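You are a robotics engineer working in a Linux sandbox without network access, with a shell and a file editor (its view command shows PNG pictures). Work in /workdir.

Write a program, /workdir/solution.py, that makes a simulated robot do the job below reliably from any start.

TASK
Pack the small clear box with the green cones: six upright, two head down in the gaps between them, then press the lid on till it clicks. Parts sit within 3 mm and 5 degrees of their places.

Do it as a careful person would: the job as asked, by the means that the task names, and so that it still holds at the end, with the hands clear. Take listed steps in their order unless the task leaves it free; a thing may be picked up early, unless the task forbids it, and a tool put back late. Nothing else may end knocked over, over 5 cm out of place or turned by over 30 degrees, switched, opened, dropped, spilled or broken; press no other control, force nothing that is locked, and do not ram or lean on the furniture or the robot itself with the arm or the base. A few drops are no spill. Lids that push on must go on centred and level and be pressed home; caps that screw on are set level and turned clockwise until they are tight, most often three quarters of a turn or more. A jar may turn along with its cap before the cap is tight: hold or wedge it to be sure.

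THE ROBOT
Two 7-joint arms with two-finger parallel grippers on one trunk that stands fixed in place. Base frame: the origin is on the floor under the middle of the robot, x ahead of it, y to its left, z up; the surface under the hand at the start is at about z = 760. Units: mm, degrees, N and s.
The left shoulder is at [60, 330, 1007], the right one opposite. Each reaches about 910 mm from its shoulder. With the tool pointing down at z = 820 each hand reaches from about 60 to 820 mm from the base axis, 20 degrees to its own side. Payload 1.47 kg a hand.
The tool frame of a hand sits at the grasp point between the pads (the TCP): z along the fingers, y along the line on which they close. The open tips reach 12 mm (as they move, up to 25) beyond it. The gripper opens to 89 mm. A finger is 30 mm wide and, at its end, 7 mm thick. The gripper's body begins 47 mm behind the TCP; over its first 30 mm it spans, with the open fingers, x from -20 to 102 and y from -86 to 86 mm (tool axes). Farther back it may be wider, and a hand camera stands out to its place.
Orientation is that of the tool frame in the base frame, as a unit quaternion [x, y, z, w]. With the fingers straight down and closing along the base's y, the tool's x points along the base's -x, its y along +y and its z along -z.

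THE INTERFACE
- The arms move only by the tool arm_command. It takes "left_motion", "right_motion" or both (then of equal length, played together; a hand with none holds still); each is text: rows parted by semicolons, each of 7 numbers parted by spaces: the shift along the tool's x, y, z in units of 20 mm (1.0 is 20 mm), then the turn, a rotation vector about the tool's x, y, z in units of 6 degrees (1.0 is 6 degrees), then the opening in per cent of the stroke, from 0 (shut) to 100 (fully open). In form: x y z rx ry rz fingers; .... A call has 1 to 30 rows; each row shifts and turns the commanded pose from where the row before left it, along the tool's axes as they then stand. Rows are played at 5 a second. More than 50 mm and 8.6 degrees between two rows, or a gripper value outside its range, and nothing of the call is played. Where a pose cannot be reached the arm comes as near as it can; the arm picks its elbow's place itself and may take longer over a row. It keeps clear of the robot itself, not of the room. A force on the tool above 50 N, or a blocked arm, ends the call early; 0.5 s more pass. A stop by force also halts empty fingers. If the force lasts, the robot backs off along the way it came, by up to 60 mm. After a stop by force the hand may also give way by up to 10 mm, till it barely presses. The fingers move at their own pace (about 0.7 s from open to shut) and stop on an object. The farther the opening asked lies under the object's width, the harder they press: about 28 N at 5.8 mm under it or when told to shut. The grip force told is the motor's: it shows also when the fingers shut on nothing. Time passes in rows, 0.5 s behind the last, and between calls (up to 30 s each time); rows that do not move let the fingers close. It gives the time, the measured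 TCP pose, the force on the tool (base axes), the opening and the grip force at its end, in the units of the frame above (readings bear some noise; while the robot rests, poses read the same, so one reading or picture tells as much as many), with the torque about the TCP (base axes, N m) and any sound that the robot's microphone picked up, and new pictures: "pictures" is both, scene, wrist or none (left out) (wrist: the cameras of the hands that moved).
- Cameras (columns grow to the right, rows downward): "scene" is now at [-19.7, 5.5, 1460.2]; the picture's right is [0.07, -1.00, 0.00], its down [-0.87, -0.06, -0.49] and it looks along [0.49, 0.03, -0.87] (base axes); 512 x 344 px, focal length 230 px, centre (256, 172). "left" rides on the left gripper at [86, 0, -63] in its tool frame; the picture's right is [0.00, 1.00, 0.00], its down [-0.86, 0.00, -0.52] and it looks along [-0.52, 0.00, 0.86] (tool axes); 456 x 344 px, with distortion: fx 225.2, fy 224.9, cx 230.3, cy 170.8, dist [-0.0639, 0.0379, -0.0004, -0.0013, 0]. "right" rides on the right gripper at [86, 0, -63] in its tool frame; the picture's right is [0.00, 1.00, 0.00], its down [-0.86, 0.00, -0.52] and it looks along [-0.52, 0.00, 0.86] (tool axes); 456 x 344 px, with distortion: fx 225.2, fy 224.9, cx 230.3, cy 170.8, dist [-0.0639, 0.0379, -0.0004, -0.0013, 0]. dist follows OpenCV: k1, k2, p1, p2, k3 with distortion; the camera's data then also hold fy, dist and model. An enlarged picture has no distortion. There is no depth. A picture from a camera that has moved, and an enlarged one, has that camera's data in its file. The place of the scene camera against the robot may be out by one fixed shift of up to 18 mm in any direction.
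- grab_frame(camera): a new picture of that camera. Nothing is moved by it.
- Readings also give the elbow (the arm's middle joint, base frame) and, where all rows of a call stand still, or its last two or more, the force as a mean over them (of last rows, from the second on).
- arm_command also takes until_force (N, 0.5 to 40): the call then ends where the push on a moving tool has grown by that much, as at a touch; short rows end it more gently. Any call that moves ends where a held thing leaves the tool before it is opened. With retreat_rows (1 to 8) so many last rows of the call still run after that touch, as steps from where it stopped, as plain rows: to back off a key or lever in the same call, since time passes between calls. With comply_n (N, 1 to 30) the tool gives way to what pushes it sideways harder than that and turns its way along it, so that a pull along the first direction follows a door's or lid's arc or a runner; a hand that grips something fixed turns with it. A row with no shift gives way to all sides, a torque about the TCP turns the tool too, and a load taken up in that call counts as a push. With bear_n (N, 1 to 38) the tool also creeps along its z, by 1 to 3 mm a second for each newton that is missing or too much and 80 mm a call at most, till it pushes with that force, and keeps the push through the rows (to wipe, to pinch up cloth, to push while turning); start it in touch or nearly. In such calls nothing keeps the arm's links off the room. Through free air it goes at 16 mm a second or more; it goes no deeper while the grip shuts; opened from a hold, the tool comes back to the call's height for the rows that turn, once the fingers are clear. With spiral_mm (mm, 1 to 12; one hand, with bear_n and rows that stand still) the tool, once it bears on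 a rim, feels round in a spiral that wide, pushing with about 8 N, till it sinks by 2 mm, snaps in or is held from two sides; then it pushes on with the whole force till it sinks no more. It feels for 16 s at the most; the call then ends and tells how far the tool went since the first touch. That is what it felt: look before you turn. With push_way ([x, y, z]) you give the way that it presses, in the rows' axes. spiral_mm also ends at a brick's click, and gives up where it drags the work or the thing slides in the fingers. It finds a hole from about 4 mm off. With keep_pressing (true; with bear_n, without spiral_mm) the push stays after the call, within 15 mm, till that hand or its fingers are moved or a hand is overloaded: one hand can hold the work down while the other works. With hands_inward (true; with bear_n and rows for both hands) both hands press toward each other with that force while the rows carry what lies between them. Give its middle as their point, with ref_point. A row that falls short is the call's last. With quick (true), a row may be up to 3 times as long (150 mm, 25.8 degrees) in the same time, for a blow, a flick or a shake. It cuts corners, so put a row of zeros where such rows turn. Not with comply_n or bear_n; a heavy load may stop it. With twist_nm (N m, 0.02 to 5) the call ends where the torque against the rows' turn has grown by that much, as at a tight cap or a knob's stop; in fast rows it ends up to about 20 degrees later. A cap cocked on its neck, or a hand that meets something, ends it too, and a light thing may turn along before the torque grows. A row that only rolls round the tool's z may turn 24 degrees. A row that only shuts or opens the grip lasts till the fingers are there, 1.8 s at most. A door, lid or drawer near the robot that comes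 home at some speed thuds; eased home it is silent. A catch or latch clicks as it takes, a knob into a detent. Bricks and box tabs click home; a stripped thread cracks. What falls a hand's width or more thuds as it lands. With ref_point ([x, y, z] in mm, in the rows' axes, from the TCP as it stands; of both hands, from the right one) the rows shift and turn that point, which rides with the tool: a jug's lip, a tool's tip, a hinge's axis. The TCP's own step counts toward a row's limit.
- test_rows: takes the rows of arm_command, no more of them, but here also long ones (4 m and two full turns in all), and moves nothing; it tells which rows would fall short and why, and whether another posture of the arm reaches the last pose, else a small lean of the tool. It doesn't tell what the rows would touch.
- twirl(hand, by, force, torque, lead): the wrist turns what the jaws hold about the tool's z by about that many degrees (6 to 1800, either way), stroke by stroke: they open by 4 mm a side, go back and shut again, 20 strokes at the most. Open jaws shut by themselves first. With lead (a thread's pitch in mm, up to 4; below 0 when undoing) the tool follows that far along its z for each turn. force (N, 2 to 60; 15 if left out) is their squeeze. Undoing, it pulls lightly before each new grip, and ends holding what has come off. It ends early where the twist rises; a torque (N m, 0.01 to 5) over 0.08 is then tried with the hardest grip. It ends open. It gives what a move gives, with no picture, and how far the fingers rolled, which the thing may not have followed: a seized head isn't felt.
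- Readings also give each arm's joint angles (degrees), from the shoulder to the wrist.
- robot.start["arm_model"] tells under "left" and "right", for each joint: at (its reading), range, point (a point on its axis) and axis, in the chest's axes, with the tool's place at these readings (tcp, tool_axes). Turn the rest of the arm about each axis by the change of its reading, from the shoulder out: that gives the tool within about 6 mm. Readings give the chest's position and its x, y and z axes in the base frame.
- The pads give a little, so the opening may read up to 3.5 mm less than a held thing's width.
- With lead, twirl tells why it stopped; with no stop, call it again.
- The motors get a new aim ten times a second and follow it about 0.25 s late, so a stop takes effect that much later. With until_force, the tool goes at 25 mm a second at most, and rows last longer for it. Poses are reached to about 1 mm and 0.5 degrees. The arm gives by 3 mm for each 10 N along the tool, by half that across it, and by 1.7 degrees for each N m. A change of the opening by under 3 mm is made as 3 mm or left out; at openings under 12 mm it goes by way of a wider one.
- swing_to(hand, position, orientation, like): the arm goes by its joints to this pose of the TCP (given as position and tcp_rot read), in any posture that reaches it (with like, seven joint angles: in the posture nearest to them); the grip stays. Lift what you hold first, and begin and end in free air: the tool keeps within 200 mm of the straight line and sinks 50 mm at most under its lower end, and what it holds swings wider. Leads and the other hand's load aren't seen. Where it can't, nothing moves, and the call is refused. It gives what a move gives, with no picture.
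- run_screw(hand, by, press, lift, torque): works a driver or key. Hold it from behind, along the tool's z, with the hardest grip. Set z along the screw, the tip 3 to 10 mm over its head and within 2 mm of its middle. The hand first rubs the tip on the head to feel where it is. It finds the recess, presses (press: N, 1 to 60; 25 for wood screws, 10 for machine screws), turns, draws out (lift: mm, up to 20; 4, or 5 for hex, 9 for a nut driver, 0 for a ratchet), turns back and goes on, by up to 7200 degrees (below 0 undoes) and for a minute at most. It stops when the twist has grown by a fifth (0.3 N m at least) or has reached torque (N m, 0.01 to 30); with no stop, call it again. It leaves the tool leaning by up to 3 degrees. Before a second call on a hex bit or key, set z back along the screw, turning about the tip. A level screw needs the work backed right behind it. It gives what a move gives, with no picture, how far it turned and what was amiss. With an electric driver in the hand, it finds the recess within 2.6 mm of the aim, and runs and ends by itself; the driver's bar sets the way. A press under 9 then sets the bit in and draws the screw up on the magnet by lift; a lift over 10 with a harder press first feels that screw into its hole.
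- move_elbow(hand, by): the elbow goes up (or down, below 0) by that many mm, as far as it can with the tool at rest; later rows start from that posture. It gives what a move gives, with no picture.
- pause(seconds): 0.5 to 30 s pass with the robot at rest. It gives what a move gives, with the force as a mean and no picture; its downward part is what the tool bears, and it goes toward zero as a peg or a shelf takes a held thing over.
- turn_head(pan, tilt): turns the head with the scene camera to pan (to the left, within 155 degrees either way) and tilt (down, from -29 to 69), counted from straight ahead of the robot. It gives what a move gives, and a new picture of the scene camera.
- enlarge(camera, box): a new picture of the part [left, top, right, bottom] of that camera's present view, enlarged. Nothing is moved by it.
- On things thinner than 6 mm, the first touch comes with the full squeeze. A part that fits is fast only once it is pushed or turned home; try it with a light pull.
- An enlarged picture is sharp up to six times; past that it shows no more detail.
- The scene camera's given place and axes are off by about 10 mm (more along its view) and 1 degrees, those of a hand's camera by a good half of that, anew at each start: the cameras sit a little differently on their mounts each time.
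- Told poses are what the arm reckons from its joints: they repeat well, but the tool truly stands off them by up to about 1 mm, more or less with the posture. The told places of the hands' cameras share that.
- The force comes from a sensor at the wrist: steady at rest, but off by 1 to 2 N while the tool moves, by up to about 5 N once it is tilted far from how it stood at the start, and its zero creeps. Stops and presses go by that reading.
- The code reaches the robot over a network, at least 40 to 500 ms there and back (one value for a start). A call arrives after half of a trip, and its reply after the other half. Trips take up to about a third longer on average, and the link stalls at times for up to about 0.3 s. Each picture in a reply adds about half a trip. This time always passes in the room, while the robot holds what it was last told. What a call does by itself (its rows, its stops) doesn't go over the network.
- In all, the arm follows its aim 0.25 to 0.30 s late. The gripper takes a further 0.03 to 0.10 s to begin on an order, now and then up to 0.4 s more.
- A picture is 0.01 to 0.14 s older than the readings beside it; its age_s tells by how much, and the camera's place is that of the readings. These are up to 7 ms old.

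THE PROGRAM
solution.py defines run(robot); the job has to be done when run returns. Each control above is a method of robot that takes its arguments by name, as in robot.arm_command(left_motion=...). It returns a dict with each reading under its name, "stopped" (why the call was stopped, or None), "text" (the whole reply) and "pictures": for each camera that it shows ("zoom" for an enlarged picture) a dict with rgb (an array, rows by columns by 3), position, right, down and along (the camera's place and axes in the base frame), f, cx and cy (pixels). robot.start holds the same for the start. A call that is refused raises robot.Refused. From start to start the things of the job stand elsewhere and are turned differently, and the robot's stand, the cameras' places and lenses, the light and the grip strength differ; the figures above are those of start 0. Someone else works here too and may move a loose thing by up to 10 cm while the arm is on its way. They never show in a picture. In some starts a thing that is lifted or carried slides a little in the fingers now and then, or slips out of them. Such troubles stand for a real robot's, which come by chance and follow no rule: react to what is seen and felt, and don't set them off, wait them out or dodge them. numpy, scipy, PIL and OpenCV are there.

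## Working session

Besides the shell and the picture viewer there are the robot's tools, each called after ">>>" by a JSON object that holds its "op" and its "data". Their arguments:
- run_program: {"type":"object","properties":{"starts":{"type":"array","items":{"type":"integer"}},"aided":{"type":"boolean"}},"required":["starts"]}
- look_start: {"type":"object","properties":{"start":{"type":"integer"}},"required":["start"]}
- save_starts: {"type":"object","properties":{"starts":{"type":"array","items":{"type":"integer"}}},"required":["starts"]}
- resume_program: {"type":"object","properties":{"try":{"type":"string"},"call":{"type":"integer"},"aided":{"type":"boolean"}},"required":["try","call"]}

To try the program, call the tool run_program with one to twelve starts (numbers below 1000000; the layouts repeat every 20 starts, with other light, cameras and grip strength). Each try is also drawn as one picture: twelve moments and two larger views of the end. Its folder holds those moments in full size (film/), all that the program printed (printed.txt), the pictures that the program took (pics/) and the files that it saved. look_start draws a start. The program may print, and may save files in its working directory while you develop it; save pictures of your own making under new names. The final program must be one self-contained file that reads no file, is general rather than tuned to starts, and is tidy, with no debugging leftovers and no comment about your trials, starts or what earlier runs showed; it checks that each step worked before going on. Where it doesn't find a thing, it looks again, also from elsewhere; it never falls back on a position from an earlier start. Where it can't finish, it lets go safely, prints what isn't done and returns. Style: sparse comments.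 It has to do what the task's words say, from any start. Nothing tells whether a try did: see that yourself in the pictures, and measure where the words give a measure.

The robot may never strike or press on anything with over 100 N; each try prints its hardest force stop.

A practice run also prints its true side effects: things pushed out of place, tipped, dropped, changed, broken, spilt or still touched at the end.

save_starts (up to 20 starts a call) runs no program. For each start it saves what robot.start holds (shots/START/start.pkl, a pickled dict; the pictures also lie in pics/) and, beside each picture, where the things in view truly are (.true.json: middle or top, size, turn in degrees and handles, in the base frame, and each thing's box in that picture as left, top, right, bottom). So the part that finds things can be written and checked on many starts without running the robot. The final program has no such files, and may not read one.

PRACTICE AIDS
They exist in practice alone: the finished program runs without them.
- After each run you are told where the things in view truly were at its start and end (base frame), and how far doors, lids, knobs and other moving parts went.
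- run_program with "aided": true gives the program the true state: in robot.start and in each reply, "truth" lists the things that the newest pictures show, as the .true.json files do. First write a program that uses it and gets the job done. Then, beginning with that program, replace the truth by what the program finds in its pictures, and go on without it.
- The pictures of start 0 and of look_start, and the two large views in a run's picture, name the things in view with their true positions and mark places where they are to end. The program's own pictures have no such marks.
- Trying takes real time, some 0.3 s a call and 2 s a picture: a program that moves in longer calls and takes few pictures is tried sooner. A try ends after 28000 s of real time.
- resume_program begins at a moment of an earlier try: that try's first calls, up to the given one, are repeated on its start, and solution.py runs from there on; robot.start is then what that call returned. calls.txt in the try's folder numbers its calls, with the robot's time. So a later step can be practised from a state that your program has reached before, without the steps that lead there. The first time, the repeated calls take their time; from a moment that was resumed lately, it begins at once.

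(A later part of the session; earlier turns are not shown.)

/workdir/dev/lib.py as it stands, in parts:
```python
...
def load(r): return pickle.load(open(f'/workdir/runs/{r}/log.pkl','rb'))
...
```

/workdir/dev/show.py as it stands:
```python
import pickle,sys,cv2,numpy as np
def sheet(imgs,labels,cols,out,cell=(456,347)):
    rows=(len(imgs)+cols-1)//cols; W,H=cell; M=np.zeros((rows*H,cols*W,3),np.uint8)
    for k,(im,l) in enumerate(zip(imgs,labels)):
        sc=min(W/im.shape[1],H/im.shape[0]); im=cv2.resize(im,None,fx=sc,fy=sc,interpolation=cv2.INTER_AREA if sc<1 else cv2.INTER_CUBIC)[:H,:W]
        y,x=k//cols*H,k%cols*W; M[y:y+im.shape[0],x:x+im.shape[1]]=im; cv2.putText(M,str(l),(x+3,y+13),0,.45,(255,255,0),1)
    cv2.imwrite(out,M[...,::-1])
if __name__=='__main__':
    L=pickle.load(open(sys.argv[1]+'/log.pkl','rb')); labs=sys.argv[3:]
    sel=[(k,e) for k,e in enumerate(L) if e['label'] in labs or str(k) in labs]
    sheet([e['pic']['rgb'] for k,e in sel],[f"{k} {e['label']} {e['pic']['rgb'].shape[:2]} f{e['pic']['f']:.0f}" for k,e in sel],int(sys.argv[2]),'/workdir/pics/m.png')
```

>>> {"op": "run_program", "data": {"starts": [0], "aided": true}}

```text
start 0: the program ran to its end; ended at 408 s after 268 calls; force stops 0; side effects: none; picture: runs/013_start0/film.png
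truly, at the start (base frame, mm): green incense cone middle [338.0, 59.0, 780.0], turned 80.0 degrees; green incense cone middle [283.0, 211.0, 780.0], turned 132.0 degrees; green incense cone middle [353.0, 136.0, 780.0], turned -178.0 degrees; green incense cone middle [279.0, 84.0, 780.0], turned 171.0 degrees; green incense cone middle [310.0, 148.0, 780.0], turned -135.0 degrees; green incense cone middle [358.0, 200.0, 780.0], turned -91.0 degrees; green incense cone middle [312.0, -63.0, 767.0], turned 105.0 degrees; green incense cone middle [366.0, -66.0, 767.0], turned 85.0 degrees; raised clear lid middle [443.0, -81.0, 770.0], turned -88.0 degrees; packing leaflet middle [582.0, 86.0, 893.0], turned -83.0 degrees; small clear box middle [419.0, 66.0, 783.0], turned -83.0 degrees
truly, at the end (base frame, mm): green incense cone middle [428.0, 89.0, 790.0], turned 80.0 degrees; green incense cone middle [411.0, 41.0, 790.0], turned 117.0 degrees; green incense cone middle [430.0, 67.0, 790.0], turned -178.0 degrees; green incense cone middle [406.0, 85.0, 790.0], turned 170.0 degrees; green incense cone middle [434.0, 43.0, 790.0], turned -134.0 degrees; green incense cone middle [409.0, 63.0, 790.0], turned -107.0 degrees; green incense cone middle [422.0, 52.0, 790.0], turned 98.0 degrees; green incense cone middle [418.0, 75.0, 790.0], turned 97.0 degrees; raised clear lid middle [420.0, 65.0, 803.0], turned -83.0 degrees; small clear box middle [420.0, 65.0, 783.0], turned -83.0 degrees
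46s] put False [-0.2 -0.1  0.4 -0.  -0.1  0.2] pose left [97.4 45.9]
[167 252s] packed [ 0.  11.2] off nominal [-0.5 -1.2] ag 0.47 cover 0.90
[167 252s] packed [22.3 11.2] off nominal [-0.3 -1.4] ag 0.56 cover 0.88
[167 252s] packed [-22.3 -11.2] off nominal [-0.2 -0.5] ag 0.56 cover 0.93
[167 252s] packed [  0.  -11.2] off nominal [1.2 0.4] ag 0.46 cover 0.88
[167 252s] packed [-11.2   0. ] off nominal [ 0.1 -1.1] ag 0.97 cover 0.98
[176 266s] load w20.8 moved [-0.6  0.5  0.2] lean -0.0 ag 0.97 truth-est [ 0.5 -0.  -0.7] tilt 99 est 99
[178 270s] load w20.8 moved [0.1 0.  0.1] lean 0.1 ag 0.03 truth-est [ 0.4 -0.3  0. ] tilt 178 est 179
[181 275s] put False [ 0.2 -0.3  0.6 -0.3 -0.   0.1] pose left [97.1 46. ]
[186 281s] packed [ 0.  11.2] off nominal [-0.5 -1.2] ag 0.57 cover 0.91
[186 281s] packed [  0.  -11.2] off nominal [1.2 0.5] ag 0.45 cover 0.93
[186 281s] packed [11.2  0. ] off nominal [ 0.8 -0.4] ag 0.97 cover 0.98
   [194 296s] STOP stopped in row 4 (left hand): the held thing left the tool; the commanded pose is now the 
Trouble: the held thing left the fingers
[199 302s] packed [ 0.  11.2] off nominal [-0.4 -1.2] ag 0.56 cover 0.91
[199 302s] packed [-22.3 -11.2] off nominal [-0.1 -0.4] ag 0.55 cover 0.93
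[199 302s] packed [  0.  -11.2] off nominal [1.2 0.5] ag 0.43 cover 0.92
[199 302s] packed [11.2  0. ] off nominal [ 0.9 -0.4] ag 0.99 cover 0.98
   [215 330s] STOP stopped in row 2 (left hand): the held thing left the tool; the commanded pose is now the 
   [217 332s] STOP stopped in row 1 (left hand): the held thing left the tool; the commanded pose is now the 
Trouble: the held thing left the fingers
[222 338s] packed [22.3 11.2] off nominal [ 0.4 -0.7] ag 0.56 cover 0.91
[222 338s] packed [11.2  0. ] off nominal [ 0.7 -0.4] ag 1.00 cover 0.98
[240 369s] load w47.6 moved [0.3 1.5 0.3] lean 0.1 ag 0.77 truth-est [ 0.2 -2.7 -0.4] tilt 0 est 0
[243 373s] load w47.6 moved [ 0.1  0.1 -0.1] lean 0.1 ag 0.75 truth-est [ 0.  -2.7 -0.8] tilt 0 est 0
[245 376s] load w52.4 moved [ 0.1 -2.3 -0.4] lean -0.2 ag 0.96 truth-est [ 0.1 -0.6 -0.5] tilt 0 est 0
[248 380s] lidput True [ 0.1 -0.5 -0.6 -0.1 -0.3  0.3] pose left [97.2 -0.2]
[253 386s] lid [ 1.2  0.2 33.8] tilt 0.1 yaw 0.0 ag 0.85
   [262 398s] HEARD snap
[262 398s] press [ 1.  -0.3 -2.9] [-5.9  7.1 24.1]
[266 402s] lid [ 0.7  0.4 32.8] tilt 0.3 yaw 0.0 ag 0.93
errors [-3.8 25.5  7.5  1.3  0.6  0.3] [array([-0.1,  3.9,  1.2,  0.7,  0.7,  0.1]), array([0., 0., 0., 0., 0., 0.])] gap 67.0 real 472s
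```

```bash
cd /workdir && head -42 runs/013_start0/printed.txt | cut -c1-170; sed -n 187,196p runs/013_start0/calls.txt; sed -n 208,220p runs/013_start0/calls.txt; python - <<'E'
import pickle,sys
sys.path.insert(0,'dev')
from show import sheet
L=pickle.load(open('runs/013_start0/log.pkl','rb'))
for e in L:
    if e['n']>185: print(e['n'],e['label'],[(t['centre'],t['yaw'],t['tilt']) for t in e['truth'] if 'lid' in t['name']],e['pose'],e['width'])
sel=[e for e in L if e['n']>185 and e['cam']!='scene']
sheet([e['pic']['rgb'] for e in sel],[f"{e['n']} {e['label']}" for e in sel],4,'pics/m.png')
E
```

```text
[43 69s] load w10.8 moved [-0.1 -0.1 -0.1] lean 0.9 ag 0.95 truth-est [ 0.5  0.2 -0.2] tilt 1 est 1
[45 72s] load w10.8 moved [ 0.   0.  -0.1] lean -0.1 ag 0.71 truth-est [ 0.4 -0.  -0.1] tilt 1 est 0
[48 78s] put True [ 0.8  0.1  0.6  0.1  0.1 -0.2] pose left [ 7.5 -0.8]
[53 83s] packed [-22.3  11.2] off nominal [ 0.6 -0.1] ag 1.00 cover 0.89
[62 96s] load w10.8 moved [-0.8 -0.3 -0.1] lean -0.1 ag 0.93 truth-est [ 0.6  0.4 -0.6] tilt 1 est 1
[64 99s] load w10.8 moved [-0.1  0.   0.1] lean 0.5 ag 0.72 truth-est [ 0.4  0.9 -0.7] tilt 1 est 1
[67 104s] put False [-0.2  0.6  0.4 -0.3  0.2  0.1] pose left [7.  0.1]
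[72 109s] packed [ 0.  11.2] off nominal [-1.5 -1.9] ag 0.74 cover 0.87
[81 123s] load w10.4 moved [-0.4 -0.2 -0. ] lean 0.1 ag 0.97 truth-est [1.3 0.7 0.1] tilt 1 est 1
[83 126s] load w10.4 moved [-0.2  0.   0. ] lean 0.3 ag 0.72 truth-est [1.4 0.6 0.1] tilt 1 est 1
[86 132s] put True [ 0.2 -0.5  0.7  0.1 -0.3  0. ] pose left [ 7.5 -0.5]
[91 137s] packed [ 0.  11.2] off nominal [-1.1 -1.9] ag 0.25 cover 0.87
[91 137s] packed [22.3 11.2] off nominal [-0.2 -1.7] ag 0.53 cover 0.88
[100 151s] load w10.8 moved [-0.4 -0.3  0.1] lean 0.2 ag 0.91 truth-est [ 0.8  0.3 -0.1] tilt 1 est 1
[102 154s] load w10.8 moved [-0.2 -0.   0. ] lean 0.2 ag 0.42 truth-est [0.8 0.4 0. ] tilt 1 est 0
[105 160s] put True [ 0.3 -0.2  1.  -0.2 -0.1 -0.2] pose left [ 7.3 -0.2]
[110 165s] packed [ 0.  11.2] off nominal [-0.9 -2.1] ag 0.36 cover 0.87
[110 165s] packed [22.3 11.2] off nominal [-0.2 -1.7] ag 0.53 cover 0.88
[110 165s] packed [-22.3 -11.2] off nominal [ 0.6 -0.1] ag 0.68 cover 0.89
[119 179s] load w10.8 moved [-0.3  0.3 -0.1] lean 0.0 ag 0.99 truth-est [ 0.6  0.5 -0.3] tilt 1 est 0
[121 182s] load w10.8 moved [-0.2  0.  -0.1] lean 0.2 ag 0.33 truth-est [0.6 0.2 0.3] tilt 1 est 1
[124 188s] put True [-0.  -0.2  0.9 -0.1  0.1  0.1] pose left [ 7.3 -0.1]
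[129 193s] packed [ 0.  11.2] off nominal [-0.9 -1.8] ag 0.31 cover 0.86
[129 193s] packed [22.3 11.2] off nominal [-0.2 -1.7] ag 0.55 cover 0.87
[129 193s] packed [-22.3 -11.2] off nominal [-0.2 -0.3] ag 0.42 cover 0.87
[129 193s] packed [  0.  -11.2] off nominal [0.5 0. ] ag 0.56 cover 0.87
[138 207s] load w10.4 moved [-0.3 -0.  -0. ] lean 0.4 ag 0.79 truth-est [ 1.4 -0.3  0. ] tilt 1 est 1
[140 211s] load w10.4 moved [ 0.  -0.1  0. ] lean 0.2 ag 0.83 truth-est [ 0.7 -0.  -0.9] tilt 1 est 1
[143 217s] put True [ 0.4 -0.3  0.7 -0.2  0.1 -0.1] pose left [  7.2 -10.5]
[148 222s] packed [ 0.  11.2] off nominal [-0.9 -1.8] ag 0.30 cover 0.86
[148 222s] packed [22.3 11.2] off nominal [-0.3 -1.7] ag 0.52 cover 0.88
[148 222s] packed [-22.3 -11.2] off nominal [-0.2 -0.3] ag 0.38 cover 0.87
[148 222s] packed [  0.  -11.2] off nominal [1.1 0.1] ag 0.40 cover 0.86
[148 222s] packed [ 22.3 -11.2] off nominal [ 0. -0.] ag 0.54 cover 0.91
[157 237s] load w20.8 moved [-1.1 -0.1 -0.1] lean -0.2 ag 0.96 truth-est [ 0.5  0.4 -0.5] tilt 99 est 99
[159 241s] load w20.8 moved [-0.  0. -0.] lean 0.0 ag 0.01 truth-est [ 1.4 -0.2 -0.1] tilt 179 est 180
[162 246s] put False [-0.2 -0.1  0.4 -0.  -0.1  0.2] pose left [97.4 45.9]
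[167 252s] packed [ 0.  11.2] off nominal [-0.5 -1.2] ag 0.47 cover 0.90
[167 252s] packed [22.3 11.2] off nominal [-0.3 -1.4] ag 0.56 cover 0.88
[167 252s] packed [-22.3 -11.2] off nominal [-0.2 -0.5] ag 0.56 cover 0.93
[167 252s] packed [  0.  -11.2] off nominal [1.2 0.4] ag 0.46 cover 0.88
[167 252s] packed [-11.2   0. ] off nominal [ 0.1 -1.1] ag 0.97 cover 0.98
187 282.7 s test_rows
188 286.8 s arm_command
189 287.0 s enlarge
190 288.2 s arm_command
191 290.3 s arm_command
192 292.2 s arm_command
193 293.8 s arm_command
194 295.7 s arm_command
195 297.1 s arm_command
196 298.2 s arm_command
208 313.0 s test_rows
209 319.9 s arm_command
210 322.1 s arm_command
211 322.3 s enlarge
212 323.4 s arm_command
213 325.6 s arm_command
214 327.5 s arm_command
215 329.8 s arm_command
216 331.5 s arm_command
217 332.5 s arm_command
218 333.8 s arm_command
219 334.9 s arm_command
220 335.2 s test_rows
186 inspect [([443.0, -81.0, 770.0], -88.0, 0)] [ 4.09100000e+02  1.39400000e+02  8.78100000e+02  9.74647637e+01
 -1.49750625e+01  1.63385995e-01] 26.4
189 take_lid [([443.0, -81.0, 770.0], -88.0, 0)] [ 4.43400000e+02 -8.03000000e+01  8.33900000e+02  9.29170186e+01
 -2.40902202e-01  8.71743827e-02] 73.2
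199 inspect [([443.0, -83.0, 770.0], -88.0, 0)] [ 4.08700000e+02  1.39200000e+02  8.78000000e+02  9.74210971e+01
 -1.49959216e+01 -1.68615104e-01] 52.4
202 survey [([443.0, -83.0, 770.0], -88.0, 0)] None None
203 survey [([443.0, -83.0, 770.0], -88.0, 0)] None None
204 survey [([443.0, -83.0, 770.0], -88.0, 0)] None None
205 survey [([443.0, -83.0, 770.0], -88.0, 0)] None None
206 survey [([443.0, -83.0, 770.0], -88.0, 0)] None None
207 survey [([443.0, -83.0, 770.0], -88.0, 0)] None None
211 take_lid [([443.0, -83.0, 770.0], -88.0, 0)] [ 4.42300000e+02 -8.37000000e+01  8.31900000e+02  2.72268681e+02
  2.44630482e-01  7.61968651e-02] 73.2
222 inspect [([444.0, -84.0, 770.0], -88.0, 0)] [ 4.30400000e+02 -9.10000000e+00  8.77600000e+02  2.77312271e+02
 -1.52120088e+01  2.40572512e-01] 53.2
226 survey [([444.0, -84.0, 770.0], -88.0, 0)] None None
227 survey [([444.0, -84.0, 770.0], -88.0, 0)] None None
228 survey [([444.0, -84.0, 770.0], -88.0, 0)] None None
229 survey [([444.0, -84.0, 770.0], -88.0, 0)] None None
230 survey [([444.0, -84.0, 770.0], -88.0, 0)] None None
231 survey [([444.0, -84.0, 770.0], -88.0, 0)] None None
234 take_lid [([444.0, -84.0, 770.0], -88.0, 0)] [ 4.46500000e+02 -8.42000000e+01  8.33600000e+02  9.30001930e+01
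 -7.04309337e-02  4.07333026e-01] 73.2
240 take_lid [([445.0, -85.0, 814.0], -87.0, 0)] [ 4.44600000e+02 -8.39000000e+01  8.33300000e+02  9.29168925e+01
 -7.89262217e-02  8.30501698e-02] 47.6
243 put_lid [([417.0, 105.0, 865.0], -82.0, 0)] [4.16700000e+02 1.05900000e+02 8.83800000e+02 9.77034087e+01
 9.71758265e-02 2.37096169e-01] 47.6
245 put_lid [([423.0, 65.0, 820.0], -82.0, 0)] [ 4.22300000e+02  6.62000000e+01  8.38700000e+02  9.77032016e+01
 -3.34271157e-01 -1.39921193e-01] 52.4
253 measure_lid [([420.0, 65.0, 805.0], -83.0, 0)] [ 4.09400000e+02  1.39300000e+02  8.78100000e+02  9.72769299e+01
 -1.49868605e+01 -2.44478181e-02] 65.2
266 measure_lid [([420.0, 65.0, 803.0], -83.0, 0)] [ 4.09300000e+02  1.39200000e+02  8.77900000e+02  9.72885881e+01
 -1.50619405e+01  6.38605755e-02] 0.0
```

View /workdir/pics/m.png

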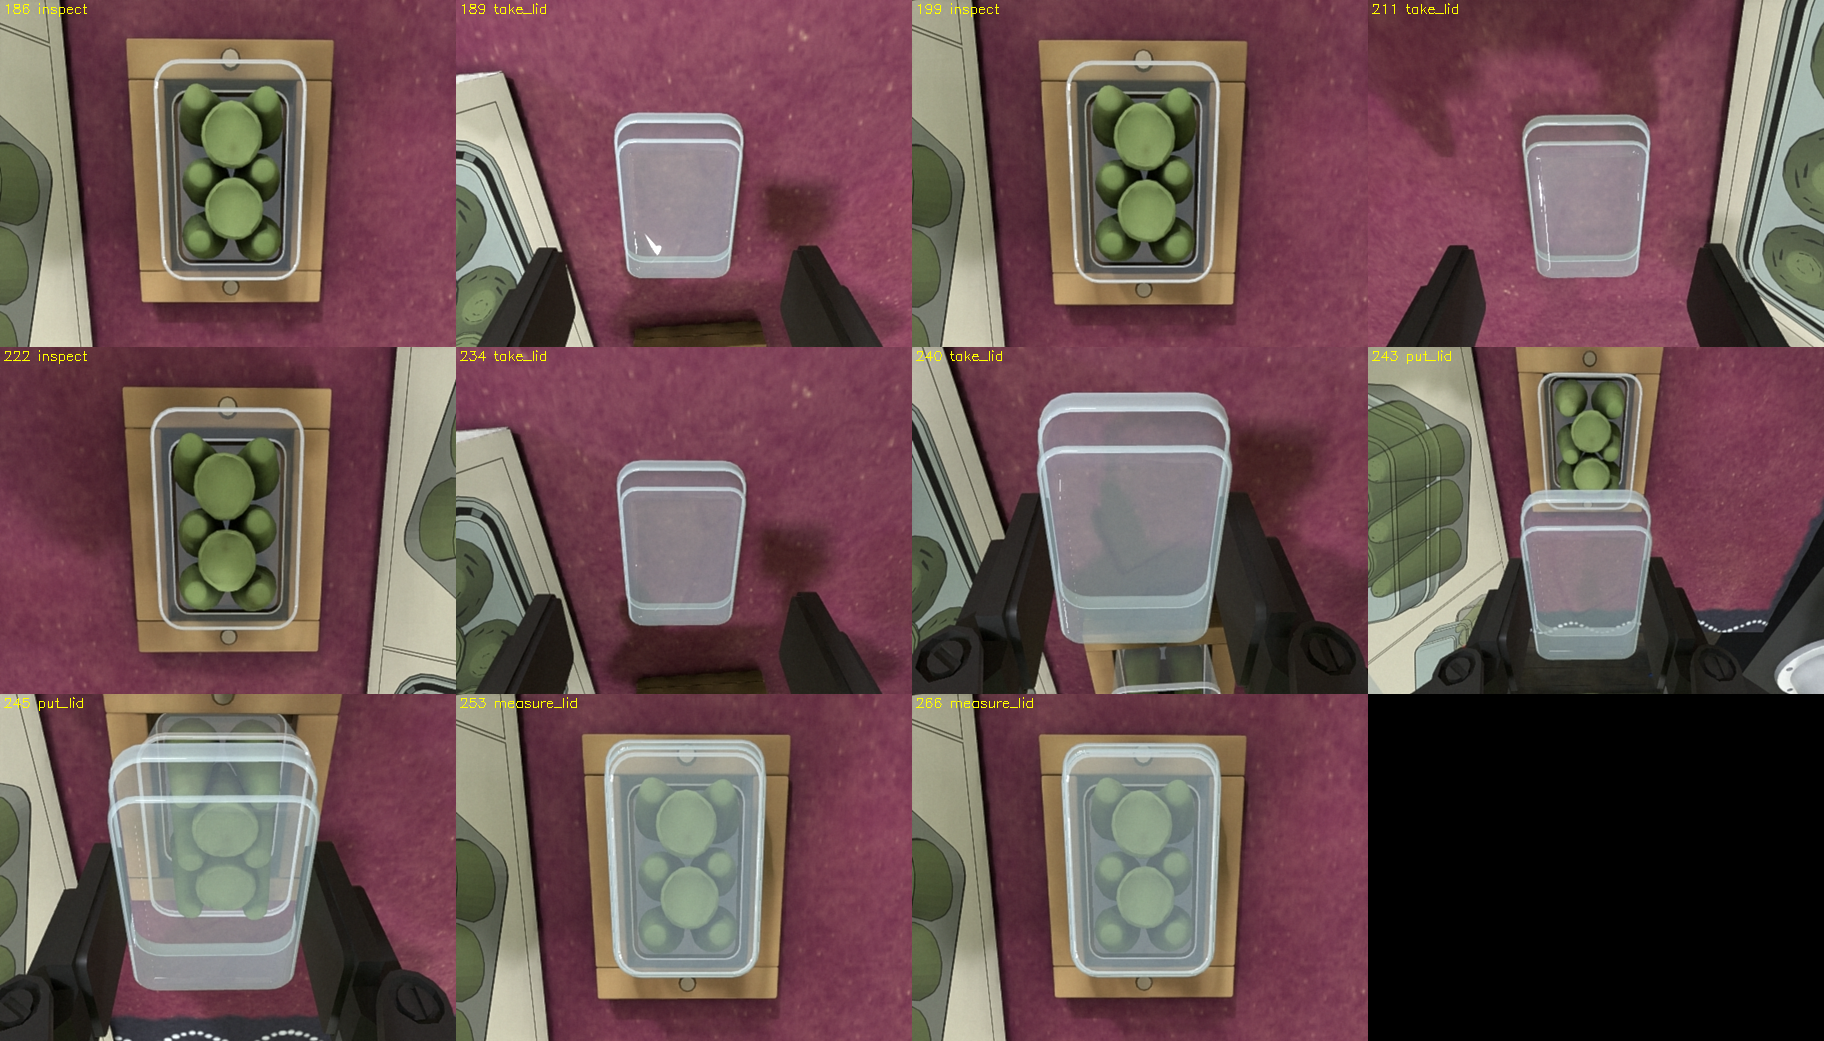

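```bash
cd /workdir && cat build.sh && wc -l src/*.py && cat src/a_head.py src/b_view.py
```

```text
#!/bin/sh
cd /workdir; python - "$@" <<'P'
import glob,sys
parts=[open(f).read().strip('\n') for f in sorted(glob.glob('src/[a-z]_*.py'))]
text='\n\n\n'.join(parts)+'\n'
for extra in sys.argv[1:]: text+=open(extra).read()
open('solution.py','w').write(text); compile(text,'solution.py','exec'); print(text.count('\n'),'lines')
P
  163 src/a_head.py
  318 src/b_view.py
  194 src/c_arm.py
  248 src/d_table.py
  429 src/e_job.py
 1352 total
"""Packs eight incense cones into the small clear box and snaps the lid on.

A hand pose is [x, y, z, yaw, tilt, roll]; at zero angles the fingers point down and the hand camera is on the
robot's side. Tilt turns the hand about the line on which the fingers close. Units: mm, degrees, N.
"""
from copy import copy

import cv2
import numpy as np
from scipy.ndimage import map_coordinates
from scipy.spatial import ConvexHull
from scipy.spatial.transform import Rotation

UP = np.array([0.0, 0.0, 1.0])
FLIP = np.diag([-1.0, 1.0, -1.0])
STROKE = 88.8
TABLE = 760.0

CONE_LENGTH, BASE_RADIUS, TIP_RADIUS = 40.0, 10.4, 4.0
TAPER = np.degrees(np.arctan((BASE_RADIUS - TIP_RADIUS) / CONE_LENGTH))
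PITCH = 22.3
SLOTS = [(u * PITCH, v * PITCH) for v in (0.5, -0.5) for u in (-1, 0, 1)]
GAPS = [(-0.5 * PITCH, 0.0), (0.5 * PITCH, 0.0)]

# Heights over the table and half sizes.
FLOOR, RIM, JIG_TOP, LID_HEIGHT, LID_RESTING = 9.5, 38.0, 18.0, 21.0, 34.5
BOX_HALF, JIG_HALF, LID_HALF = (38.0, 26.5), (53.0, 41.0), (40.0, 28.5)
LEAFLET_GAP, LEAFLET_RISE, LEAFLET_HEIGHT = 62.0, 1.4, 275.0


class Trouble(Exception):
    """A step went wrong; a new look and another try may mend it."""


class Slipped(Trouble):
    """The held thing left the fingers."""


def unit(v):
    return np.asarray(v, float) / np.linalg.norm(v)


def wrap(angle, period=360.0):
    return (angle + period / 2) % period - period / 2


def heading(yaw):
    return np.array([np.cos(np.radians(yaw)), np.sin(np.radians(yaw)), 0.0])


def azimuth(v):
    return np.degrees(np.arctan2(v[1], v[0]))


def angle_between(a, b):
    return np.degrees(np.arccos(np.clip(unit(a) @ unit(b), -1, 1)))


def attitude(pose):
    return Rotation.from_euler('ZYX', np.asarray(pose)[..., 3:] * [1, -1, 1], degrees=True).as_matrix() @ FLIP


def pose_at(point, tool_point, yaw, tilt, roll=0.0):
    """The hand pose that brings a point of the tool frame to a point of the base frame."""
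    pose = np.array([0, 0, 0, yaw, tilt, roll], float)
    pose[:3] = point - attitude(pose) @ tool_point
    return pose


def raised(pose, by):
    return pose + np.array([0, 0, by, 0, 0, 0.0])


def grid(xs, ys, zs):
    return np.stack(np.meshgrid(xs, ys, zs), -1).reshape(-1, 3).astype(float)


class Frame:
    """A rigid placement: an origin and a matrix whose columns are the axes."""

    def __init__(self, origin, axes):
        self.origin, self.axes = np.array(origin, float), np.array(axes, float)

    @classmethod
    def level(cls, origin, yaw):
        return cls(origin, np.column_stack([heading(yaw), heading(yaw + 90), UP]))

    @classmethod
    def along(cls, origin, z):
        z = unit(z)
        x = unit(np.cross(UP if abs(z[2]) < 0.9 else [0, 1, 0], z))
        return cls(origin, np.column_stack([x, np.cross(z, x), z]))

    @classmethod
    def of_hand(cls, pose):
        return cls(pose[:3], attitude(pose))

    @property
    def yaw(self):
        return azimuth(self.axes[:, 0])

    @property
    def z(self):
        return self.axes[:, 2]

    def out(self, points):
        return np.asarray(points, float) @ self.axes.T + self.origin

    def into(self, points):
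        return (np.asarray(points, float) - self.origin) @ self.axes

    def __mul__(self, inner):
        return Frame(self.out(inner.origin), self.axes @ inner.axes)

    def inverse(self):
        return Frame(-self.origin @ self.axes, self.axes.T)

    def moved(self, shift, turn=(0, 0, 0)):
        """Shifted and turned about its own origin, along the outer axes."""
        return Frame(self.origin + shift, Rotation.from_rotvec(turn, degrees=True).as_matrix() @ self.axes)


# A cone is a Frame with its origin in the middle of the wide end and z towards the tip.

def cone_radius(station):
    return BASE_RADIUS + (TIP_RADIUS - BASE_RADIUS) * station / CONE_LENGTH


def cone_middle(cone):
    return cone.out([0, 0, CONE_LENGTH / 2])


def standing_cone(foot):
    return Frame.along(foot, UP)


def lying_cone(spot, yaw):
    """A cone on its side with its middle over the spot and its tip towards yaw."""
    cos, sin = np.cos(np.radians(TAPER)), np.sin(np.radians(TAPER))
    axis = heading(yaw) * cos - UP * sin
    return Frame.along(spot + UP * cone_radius(CONE_LENGTH / 2) * cos - axis * CONE_LENGTH / 2, axis)


def stands(cone):
    return cone.z[2] > 0.95


def ring(radius, z, count=32):
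    a = np.linspace(0, 2 * np.pi, count, endpoint=False)
    return np.column_stack([radius * np.cos(a), radius * np.sin(a), np.full(count, z)])


def rounded(half, corner, z):
    arc = np.radians(np.linspace(0, 90, 7))
    quarter = np.column_stack([half[0] - corner + corner * np.cos(arc), half[1] - corner + corner * np.sin(arc)])
    flat = np.vstack([quarter * [x, y] for x in (1, -1) for y in (1, -1)])
    return np.column_stack([flat, np.full(len(flat), z)])


CONE_SHELL = np.vstack([ring(r, z) for r, z in ((9.2, 0), (10.35, 1.1), (7.45, 20), (4.4, 38.2), (3.3, 40))])
LID_SHELL = np.vstack([rounded((39.6, 28.4), 11.0, 0), rounded((39.6, 28.4), 11.0, 3), rounded((35.8, 24.4), 7.2, 21)])
LID_LINE = rounded((34.85, 23.8), 6.3, 20.7)
RIM_LINE = rounded((37.35, 25.85), 8.5, RIM)
GREEN, PALE, BRIGHT = np.array([[-0.8, 1.0, -0.2], [-0.5, 0.5, 0.5], [0.0, 0.6, 0.0]], np.float32)


def nudge(change):
    return Frame(change[:3], Rotation.from_rotvec(change[3:6], degrees=True).as_matrix())


def told_camera(picture):
    axes = np.column_stack([picture['right'], picture['down'], picture['along']])
    return Frame(picture['position'], Rotation.from_matrix(axes).as_matrix())


def blur(image, sigma):
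    return cv2.GaussianBlur(np.asarray(image, np.float32), (0, 0), sigma)


def sample(image, pixels):
    return map_coordinates(image, [pixels[..., 1], pixels[..., 0]], order=1)


def ramp(values, low, high):
    return np.clip((values - low) / (high - low), 0, 1)


class View:
    """A picture, its camera, and which of its pixels are of use."""

    def __init__(self, picture, mount_error=np.zeros(6)):
        self.rgb = blur(picture['rgb'], 0.7)
        self.size = np.array(self.rgb.shape[1::-1])
        self.f, self.centre = picture['f'], np.array([picture['cx'], picture['cy']]) - 0.5
        self.told = told_camera(picture)
        self.camera = self.told * nudge(mount_error)
        self.usable = np.pad(np.ones(self.size[::-1] - 4, np.float32), 2)
        red, green, blue = np.log(self.rgb + 8).transpose(2, 0, 1)
        self.over_red, self.over_blue = green - red, green - blue

    def project(self, points):
        seen = self.camera.into(points)
        return seen[..., :2] * self.f / np.maximum(seen[..., 2:], 10) + self.centre

    def on_level(self, pixels, z):
        flat = (np.asarray(pixels, float) - self.centre) / self.f
        rays = np.concatenate([flat, np.ones_like(flat[..., :1])], -1) @ self.camera.axes.T
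        return self.camera.origin + rays * (z - self.camera.origin[2]) / np.minimum(rays[..., 2:], -0.02)

    def scale(self, points):
        """Pixels for each mm at the points."""
        return self.f / max(np.mean(self.camera.into(points)[..., 2]), 30)

    def hull(self, points):
        return ConvexHull(self.project(points))

    def paint(self, points, margin=0.0):
        """The mask of a convex shape, grown by a margin in mm."""
        corners = self.project(points)[:, None] + ring(margin * self.scale(points), 0, 8)[:, :2]
        corners = cv2.convexHull(np.round(corners.reshape(-1, 2) * 8).astype(np.int32))
        return cv2.fillConvexPoly(np.zeros(self.size[::-1], np.float32), corners, 1.0, cv2.LINE_8, 3)

    def without(self, shapes, margin=0.0):
        view = copy(self)
        for points in shapes:
            view.usable = view.usable * (1 - self.paint(points, margin))
        return view

    def shows(self, points):
        return sample(self.usable, self.project(points)) > 0.9

    def green(self):
        return np.minimum(ramp(self.over_red, -0.12, 0.0), ramp(self.over_red + self.over_blue, 0.3, 0.55))

    def wood(self):
        warm = np.minimum(ramp(self.over_red, -0.65, -0.5), ramp(self.over_red, -0.05, -0.13))
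        return np.minimum(warm, ramp(self.over_blue, 0.15, 0.3))

    def cloth(self):
        return np.minimum(ramp(self.over_red, -0.3, -0.45), ramp(self.over_blue, 0.25, 0.1))

    def pale(self):
        reds = self.over_red[self.cloth() > 0.5]
        cloth = np.median(reds) if len(reds) > 100 else -0.8
        grey = np.minimum(ramp(self.over_red, 0.7 * cloth, 0.5 * cloth), ramp(self.over_blue, 0.35, 0.2))
        return np.minimum(grey, ramp(self.rgb[..., 1], 55, 75))


def walk(hull, count):
    """Evenly spaced points on a convex outline and the outward normals there."""
    corners = hull.points[np.append(hull.vertices, hull.vertices[0])]
    run = np.concatenate([[0], np.cumsum(np.linalg.norm(np.diff(corners, axis=0), axis=1))])
    at = (np.arange(count) + 0.5) * run[-1] / count
    points = np.column_stack([np.interp(at, run, corners[:, 0]), np.interp(at, run, corners[:, 1])])
    way = np.roll(points, -1, 0) - np.roll(points, 1, 0)
    return points, way[:, ::-1] * [1, -1] / np.linalg.norm(way, axis=1, keepdims=True)


class Outline:
    """The outline of a convex shape in one view: a step in a colour or, with a width, a thin line."""
    COUNT = 120

    def __init__(self, view, colour, shell, width=0.0):
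        self.view, self.shell, self.width = view, shell, width
        self.image = view.rgb @ colour

    def trace(self, frame, reach):
        points = frame.out(self.shell)
        self.scale = self.view.scale(points)
        pixels, normals = walk(self.view.hull(points), self.COUNT)
        reach = max(reach * self.scale, 2.5)
        steps = np.linspace(-reach, reach, int(6 * reach) | 1)
        lines = pixels[:, None] + steps[:, None] * normals[:, None]
        side = normals[:, None] * max(self.width * self.scale, 1.6)
        if self.width:
            inner, middle, outer = (sample(self.image, lines + k * side) for k in (-1, 0, 1))
            answer = middle - (inner + outer) / 2 - 0.25 * np.abs(inner - outer)
        else:
            answer = sample(self.image, lines - side / 2) - sample(self.image, lines + side / 2)
        best = np.argmax(answer * (1 - 0.5 * (steps / reach) ** 2), 1)
        rows = np.arange(self.COUNT)
        for _ in range(3):
            around = np.clip(best[:, None] + [-1, 0, 1], 0, len(steps) - 1)
            best = around[rows, np.argmax(answer[rows[:, None], around], 1)]
        self.pixels = lines[rows, best]
        self.visible = np.minimum(sample(self.view.usable, pixels), sample(self.view.usable, self.pixels)) > 0.9
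        self.weights = ramp(answer[rows, best], 3, 13) * self.visible * (np.abs(steps[best]) < reach)

    def misses(self, frame):
        """The traced pixels' distances from the shape's outline, in units of their usual scatter."""
        sides = self.view.hull(frame.out(self.shell)).equations
        return np.max(self.pixels @ sides[:, :2].T + sides[:, 2], 1) / max(0.25 * self.scale, 0.5)

    def agreement(self, frame):
        found = (np.abs(self.misses(frame)) < 2.2) & (self.weights > 0.2)
        return found.sum() / max(self.visible.sum(), 0.3 * self.COUNT)


def settle(outlines, place, doubt, change, lenience):
    """The change, of about the size of doubt, for which place(change) puts the shapes on the traced pixels."""
    def residuals(trial):
        frame = place(trial)
        misses = np.concatenate([outline.misses(frame) for outline in outlines])
        damped = np.sign(misses) * lenience * np.sqrt(np.log1p((misses / lenience) ** 2))
        return np.concatenate([trial / doubt, 0.6 * damped * np.concatenate([o.weights for o in outlines])])

    for _ in range(4):
        now = residuals(change)
        slopes = np.column_stack([residuals(change + 0.01 * e) - now for e in np.eye(len(doubt))]) / 0.01
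        change = change - np.linalg.lstsq(slopes, now, rcond=None)[0]
    return change


def fit(outlines, place, doubt, reach):
    """The frame in which the shapes lie on their outlines, and the share of these that agrees with it."""
    change = np.zeros(len(doubt))
    for span in (reach, max(0.6 * reach, 1.0), max(0.3 * reach, 1.0), 1.0):
        for outline in outlines:
            outline.trace(place(change), span)
        change = settle(outlines, place, doubt, change, 1.2 * span)
    frame = place(change)
    return frame, np.mean([outline.agreement(frame) for outline in outlines])


def sliding(frame):
    """Placements by a shift and a turn about the vertical."""
    return lambda change: frame.moved(change[:3], UP * change[3])


def floating(frame, pivot, hand):
    """Placements by a shift and a turn about a pivot, both along the hand's axes."""
    def place(change):
        middle = Frame(frame.out(pivot), frame.axes).moved(hand.axes @ change[:3], hand.axes @ change[3:])
        return middle * Frame(-np.asarray(pivot), np.eye(3))
    return place


def rim_outline(view):
    return Outline(view, PALE, RIM_LINE, 1.3)


def cone_outlines(view):
    return [Outline(view, GREEN, CONE_SHELL)]


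def lid_outlines(view):
    return [Outline(view, PALE, LID_SHELL), Outline(view, PALE, LID_LINE, 1.5)]


def find_rim(view, box, radius, turns):
    """Searches round a guess for the box's rim; gives the box, the agreement and the traced outline."""
    scale, middle = view.scale(box.origin), box.out(UP * RIM)
    pale = view.rgb @ PALE
    ridge = blur(np.clip(blur(pale, 0.4 * scale) - blur(pale, 1.5 * scale), 0, 6), 0.9 * scale)
    line = np.column_stack([walk(ConvexHull(RIM_LINE[:, :2]), 48)[0], np.full(48, RIM)])
    steps = np.arange(-radius, radius + 1, 2)
    sight = middle - view.camera.origin
    shifts = np.vstack([grid(steps, steps, [0]) + share * sight for share in (-0.045, 0, 0.045)])
    guesses = []
    for turn in turns:
        scores = sample(ridge, view.project(shifts[:, None] + box.moved(0, UP * turn).out(line))).mean(1)
        guesses.append((scores.max(), box.moved(shifts[np.argmax(scores)], UP * turn)))
    found = []
    for _, guess in sorted(guesses, key=lambda item: -item[0])[:3]:
        outline = rim_outline(view)
        rim, agreement = fit([outline], sliding(guess), [0.04 * np.linalg.norm(sight)] * 3 + [4], 3.0)
        spot = view.on_level(view.project(rim.out(UP * RIM)), middle[2]) - UP * RIM
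        found.append((Frame(spot, rim.axes), agreement, outline))
    return max(found, key=lambda item: item[1])


def calibrate(outlines, box, box_doubt, mount_doubt):
    """From traced rims: the box, the error of the camera's mount, and the agreement in each view."""
    def place(change):
        for outline in outlines:
            outline.view.camera = outline.view.told * nudge(change[4:])
        return sliding(box)(change)

    change = np.zeros(10)
    for lenience in (100, 10, 2):
        change = settle(outlines, place, np.concatenate([box_doubt, np.repeat(mount_doubt, 3)]), change, lenience)
    frame = place(change)
    return frame, change[4:], [outline.agreement(frame) for outline in outlines]


def jig_spots(view):
    """Places where something of the jig's size and colour lies on the cloth, likeliest first."""
    xs, ys = np.arange(100, 1000, 4), np.arange(-700, 700, 4)
    points = grid(xs, ys, [TABLE + JIG_TOP]).reshape(len(ys), len(xs), 3)
    wood, cloth = (sample(mask, view.project(points)) for mask in (view.wood(), view.cloth()))
    radius = 4 * np.hypot(*np.mgrid[-24:25, -24:25])
    inner, outer = (part / part.sum() for part in (1.0 * (radius < 48), 1.0 * (radius > 70) * (radius < 96)))
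    score = cv2.filter2D(wood, -1, inner) * cv2.filter2D(cloth, -1, outer) - cv2.filter2D(wood, -1, outer) / 2
    spots = []
    while score.max() > 0.05 and len(spots) < 5:
        spots.append(points[np.unravel_index(np.argmax(score), score.shape)] - UP * JIG_TOP)
        score[np.linalg.norm(points - spots[-1], axis=2) < 70] = 0
    return spots


def in_jig(view, box):
    return sample(view.wood(), view.project(box.out(rounded((46, 34), 1, JIG_TOP)))).mean() > 0.4


def leaflet_gap(view, box):
    """How far behind the box's middle the cloth ends at the leaflet's foot."""
    vs = np.arange(48, 170)
    points = box.out(grid(np.arange(-120, 121, 8), vs, [0])).reshape(len(vs), -1, 3)
    cloth = np.convolve(sample(view.cloth(), view.project(points)).mean(1), np.ones(12) / 12, 'same')
    return vs[6 + np.argmax(np.append(cloth[6:-6] < 0.2, True))] - 6.0


def best_match(view, evidence, window, shell, guess, height):
    """Slides a guess over the table to where its mask gathers most evidence; gives that sum and the frame."""
    corners = view.project(guess.out(shell))
    corner = np.floor(corners.min(0))
    size = np.ceil(corners.max(0) - corner).astype(int) + 1
    outline = cv2.convexHull(np.round((corners - corner) * 8).astype(np.int32))
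    stamp = cv2.fillConvexPoly(np.zeros(size[::-1], np.float32), outline, 1.0, cv2.LINE_8, 3)
    low, high = window
    part = np.pad(evidence, size[::-1, None])[low[1]:high[1] + 2 * size[1], low[0]:high[0] + 2 * size[0]]
    _, score, _, at = cv2.minMaxLoc(cv2.matchTemplate(part, stamp, cv2.TM_CCORR))
    middle = corners.mean(0)
    ends = view.on_level([middle, middle + at + low - size - corner], guess.origin[2] + height)
    return score, guess.moved(ends[1] - ends[0])


def find_things(view, mask, shell, outlines, kinds, height, level):
    """Explains a mask's patches by things on the table; kinds(spot) lists groups of guesses for one there."""
    evidence = ((2 * mask - 1) * view.usable).astype(np.float32)
    count, labels, boxes, centres = cv2.connectedComponentsWithStats((blur(evidence, 1) > 0.2).astype(np.uint8))
    found = []
    for patch in 1 + np.argsort(-boxes[1:, 4]):
        area = 0.2 * np.ptp(shell[:, 0]) * np.ptp(shell[:, 1])
        if boxes[patch, 4] < area * view.scale(view.on_level(centres[patch], level)) ** 2:
            continue
        for _ in range(4):
            pixels = np.argwhere((labels == patch) & (evidence > 0))[:, ::-1]
            spot = view.on_level(pixels.mean(0), level + height) - UP * height if len(pixels) else None
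            if spot is None or len(pixels) < area * view.scale(spot) ** 2:
                break
            window, fits = (pixels.min(0), pixels.max(0)), []
            for guesses in kinds(spot):
                _, guess = max((best_match(view, evidence, window, shell, g, height) for g in guesses),
                               key=lambda match: match[0])
                fits.append(fit(outlines(view), sliding(guess), [4, 4, 0.3, 8], 3.0))
            thing, agreement = max(fits, key=lambda item: item[1] + 0.06 * stands(item[0]))
            painted = view.paint(thing.out(shell))
            if agreement > 0.5 and np.sum(evidence * painted) > 0.05 * painted.sum():
                found.append((thing, agreement))
                view = view.without([thing.out(shell)], 1.0)
            evidence = evidence * (1 - view.paint(thing.out(shell), 1.5))
    return found


def find_cones(view, level):
    def kinds(spot):
        return [standing_cone(spot)], [lying_cone(spot, yaw) for yaw in range(0, 360, 15)]
    return find_things(view, view.green(), CONE_SHELL, cone_outlines, kinds, 12.0, level)


def find_lids(view, level):
    def kinds(spot):
        return [[Frame.level(spot, yaw) for yaw in range(0, 180, 6)]]
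    return find_things(view, view.pale(), LID_SHELL, lid_outlines, kinds, 10.0, level)


class Eye:
    """A camera that gives enlarged pictures of chosen places."""

    def __init__(self, robot, name):
        self.robot, self.name = robot, name
        self.whole = View(robot.start['pictures'][name])
        self.error = np.zeros(6)

    def look(self, points, told):
        self.whole.camera = told * nudge(self.error)
        pixels = np.clip(self.whole.project(points), 0, self.whole.size)
        middle, half = (pixels.min(0) + pixels.max(0)) / 2, np.maximum(np.ptp(pixels, axis=0) / 2 + 5, 25)
        box = np.clip([middle - half, middle + half], 0, self.whole.size).astype(int).ravel().tolist()
        return View(self.robot.enlarge(camera=self.name, box=box)['pictures']['zoom'], self.error)
```

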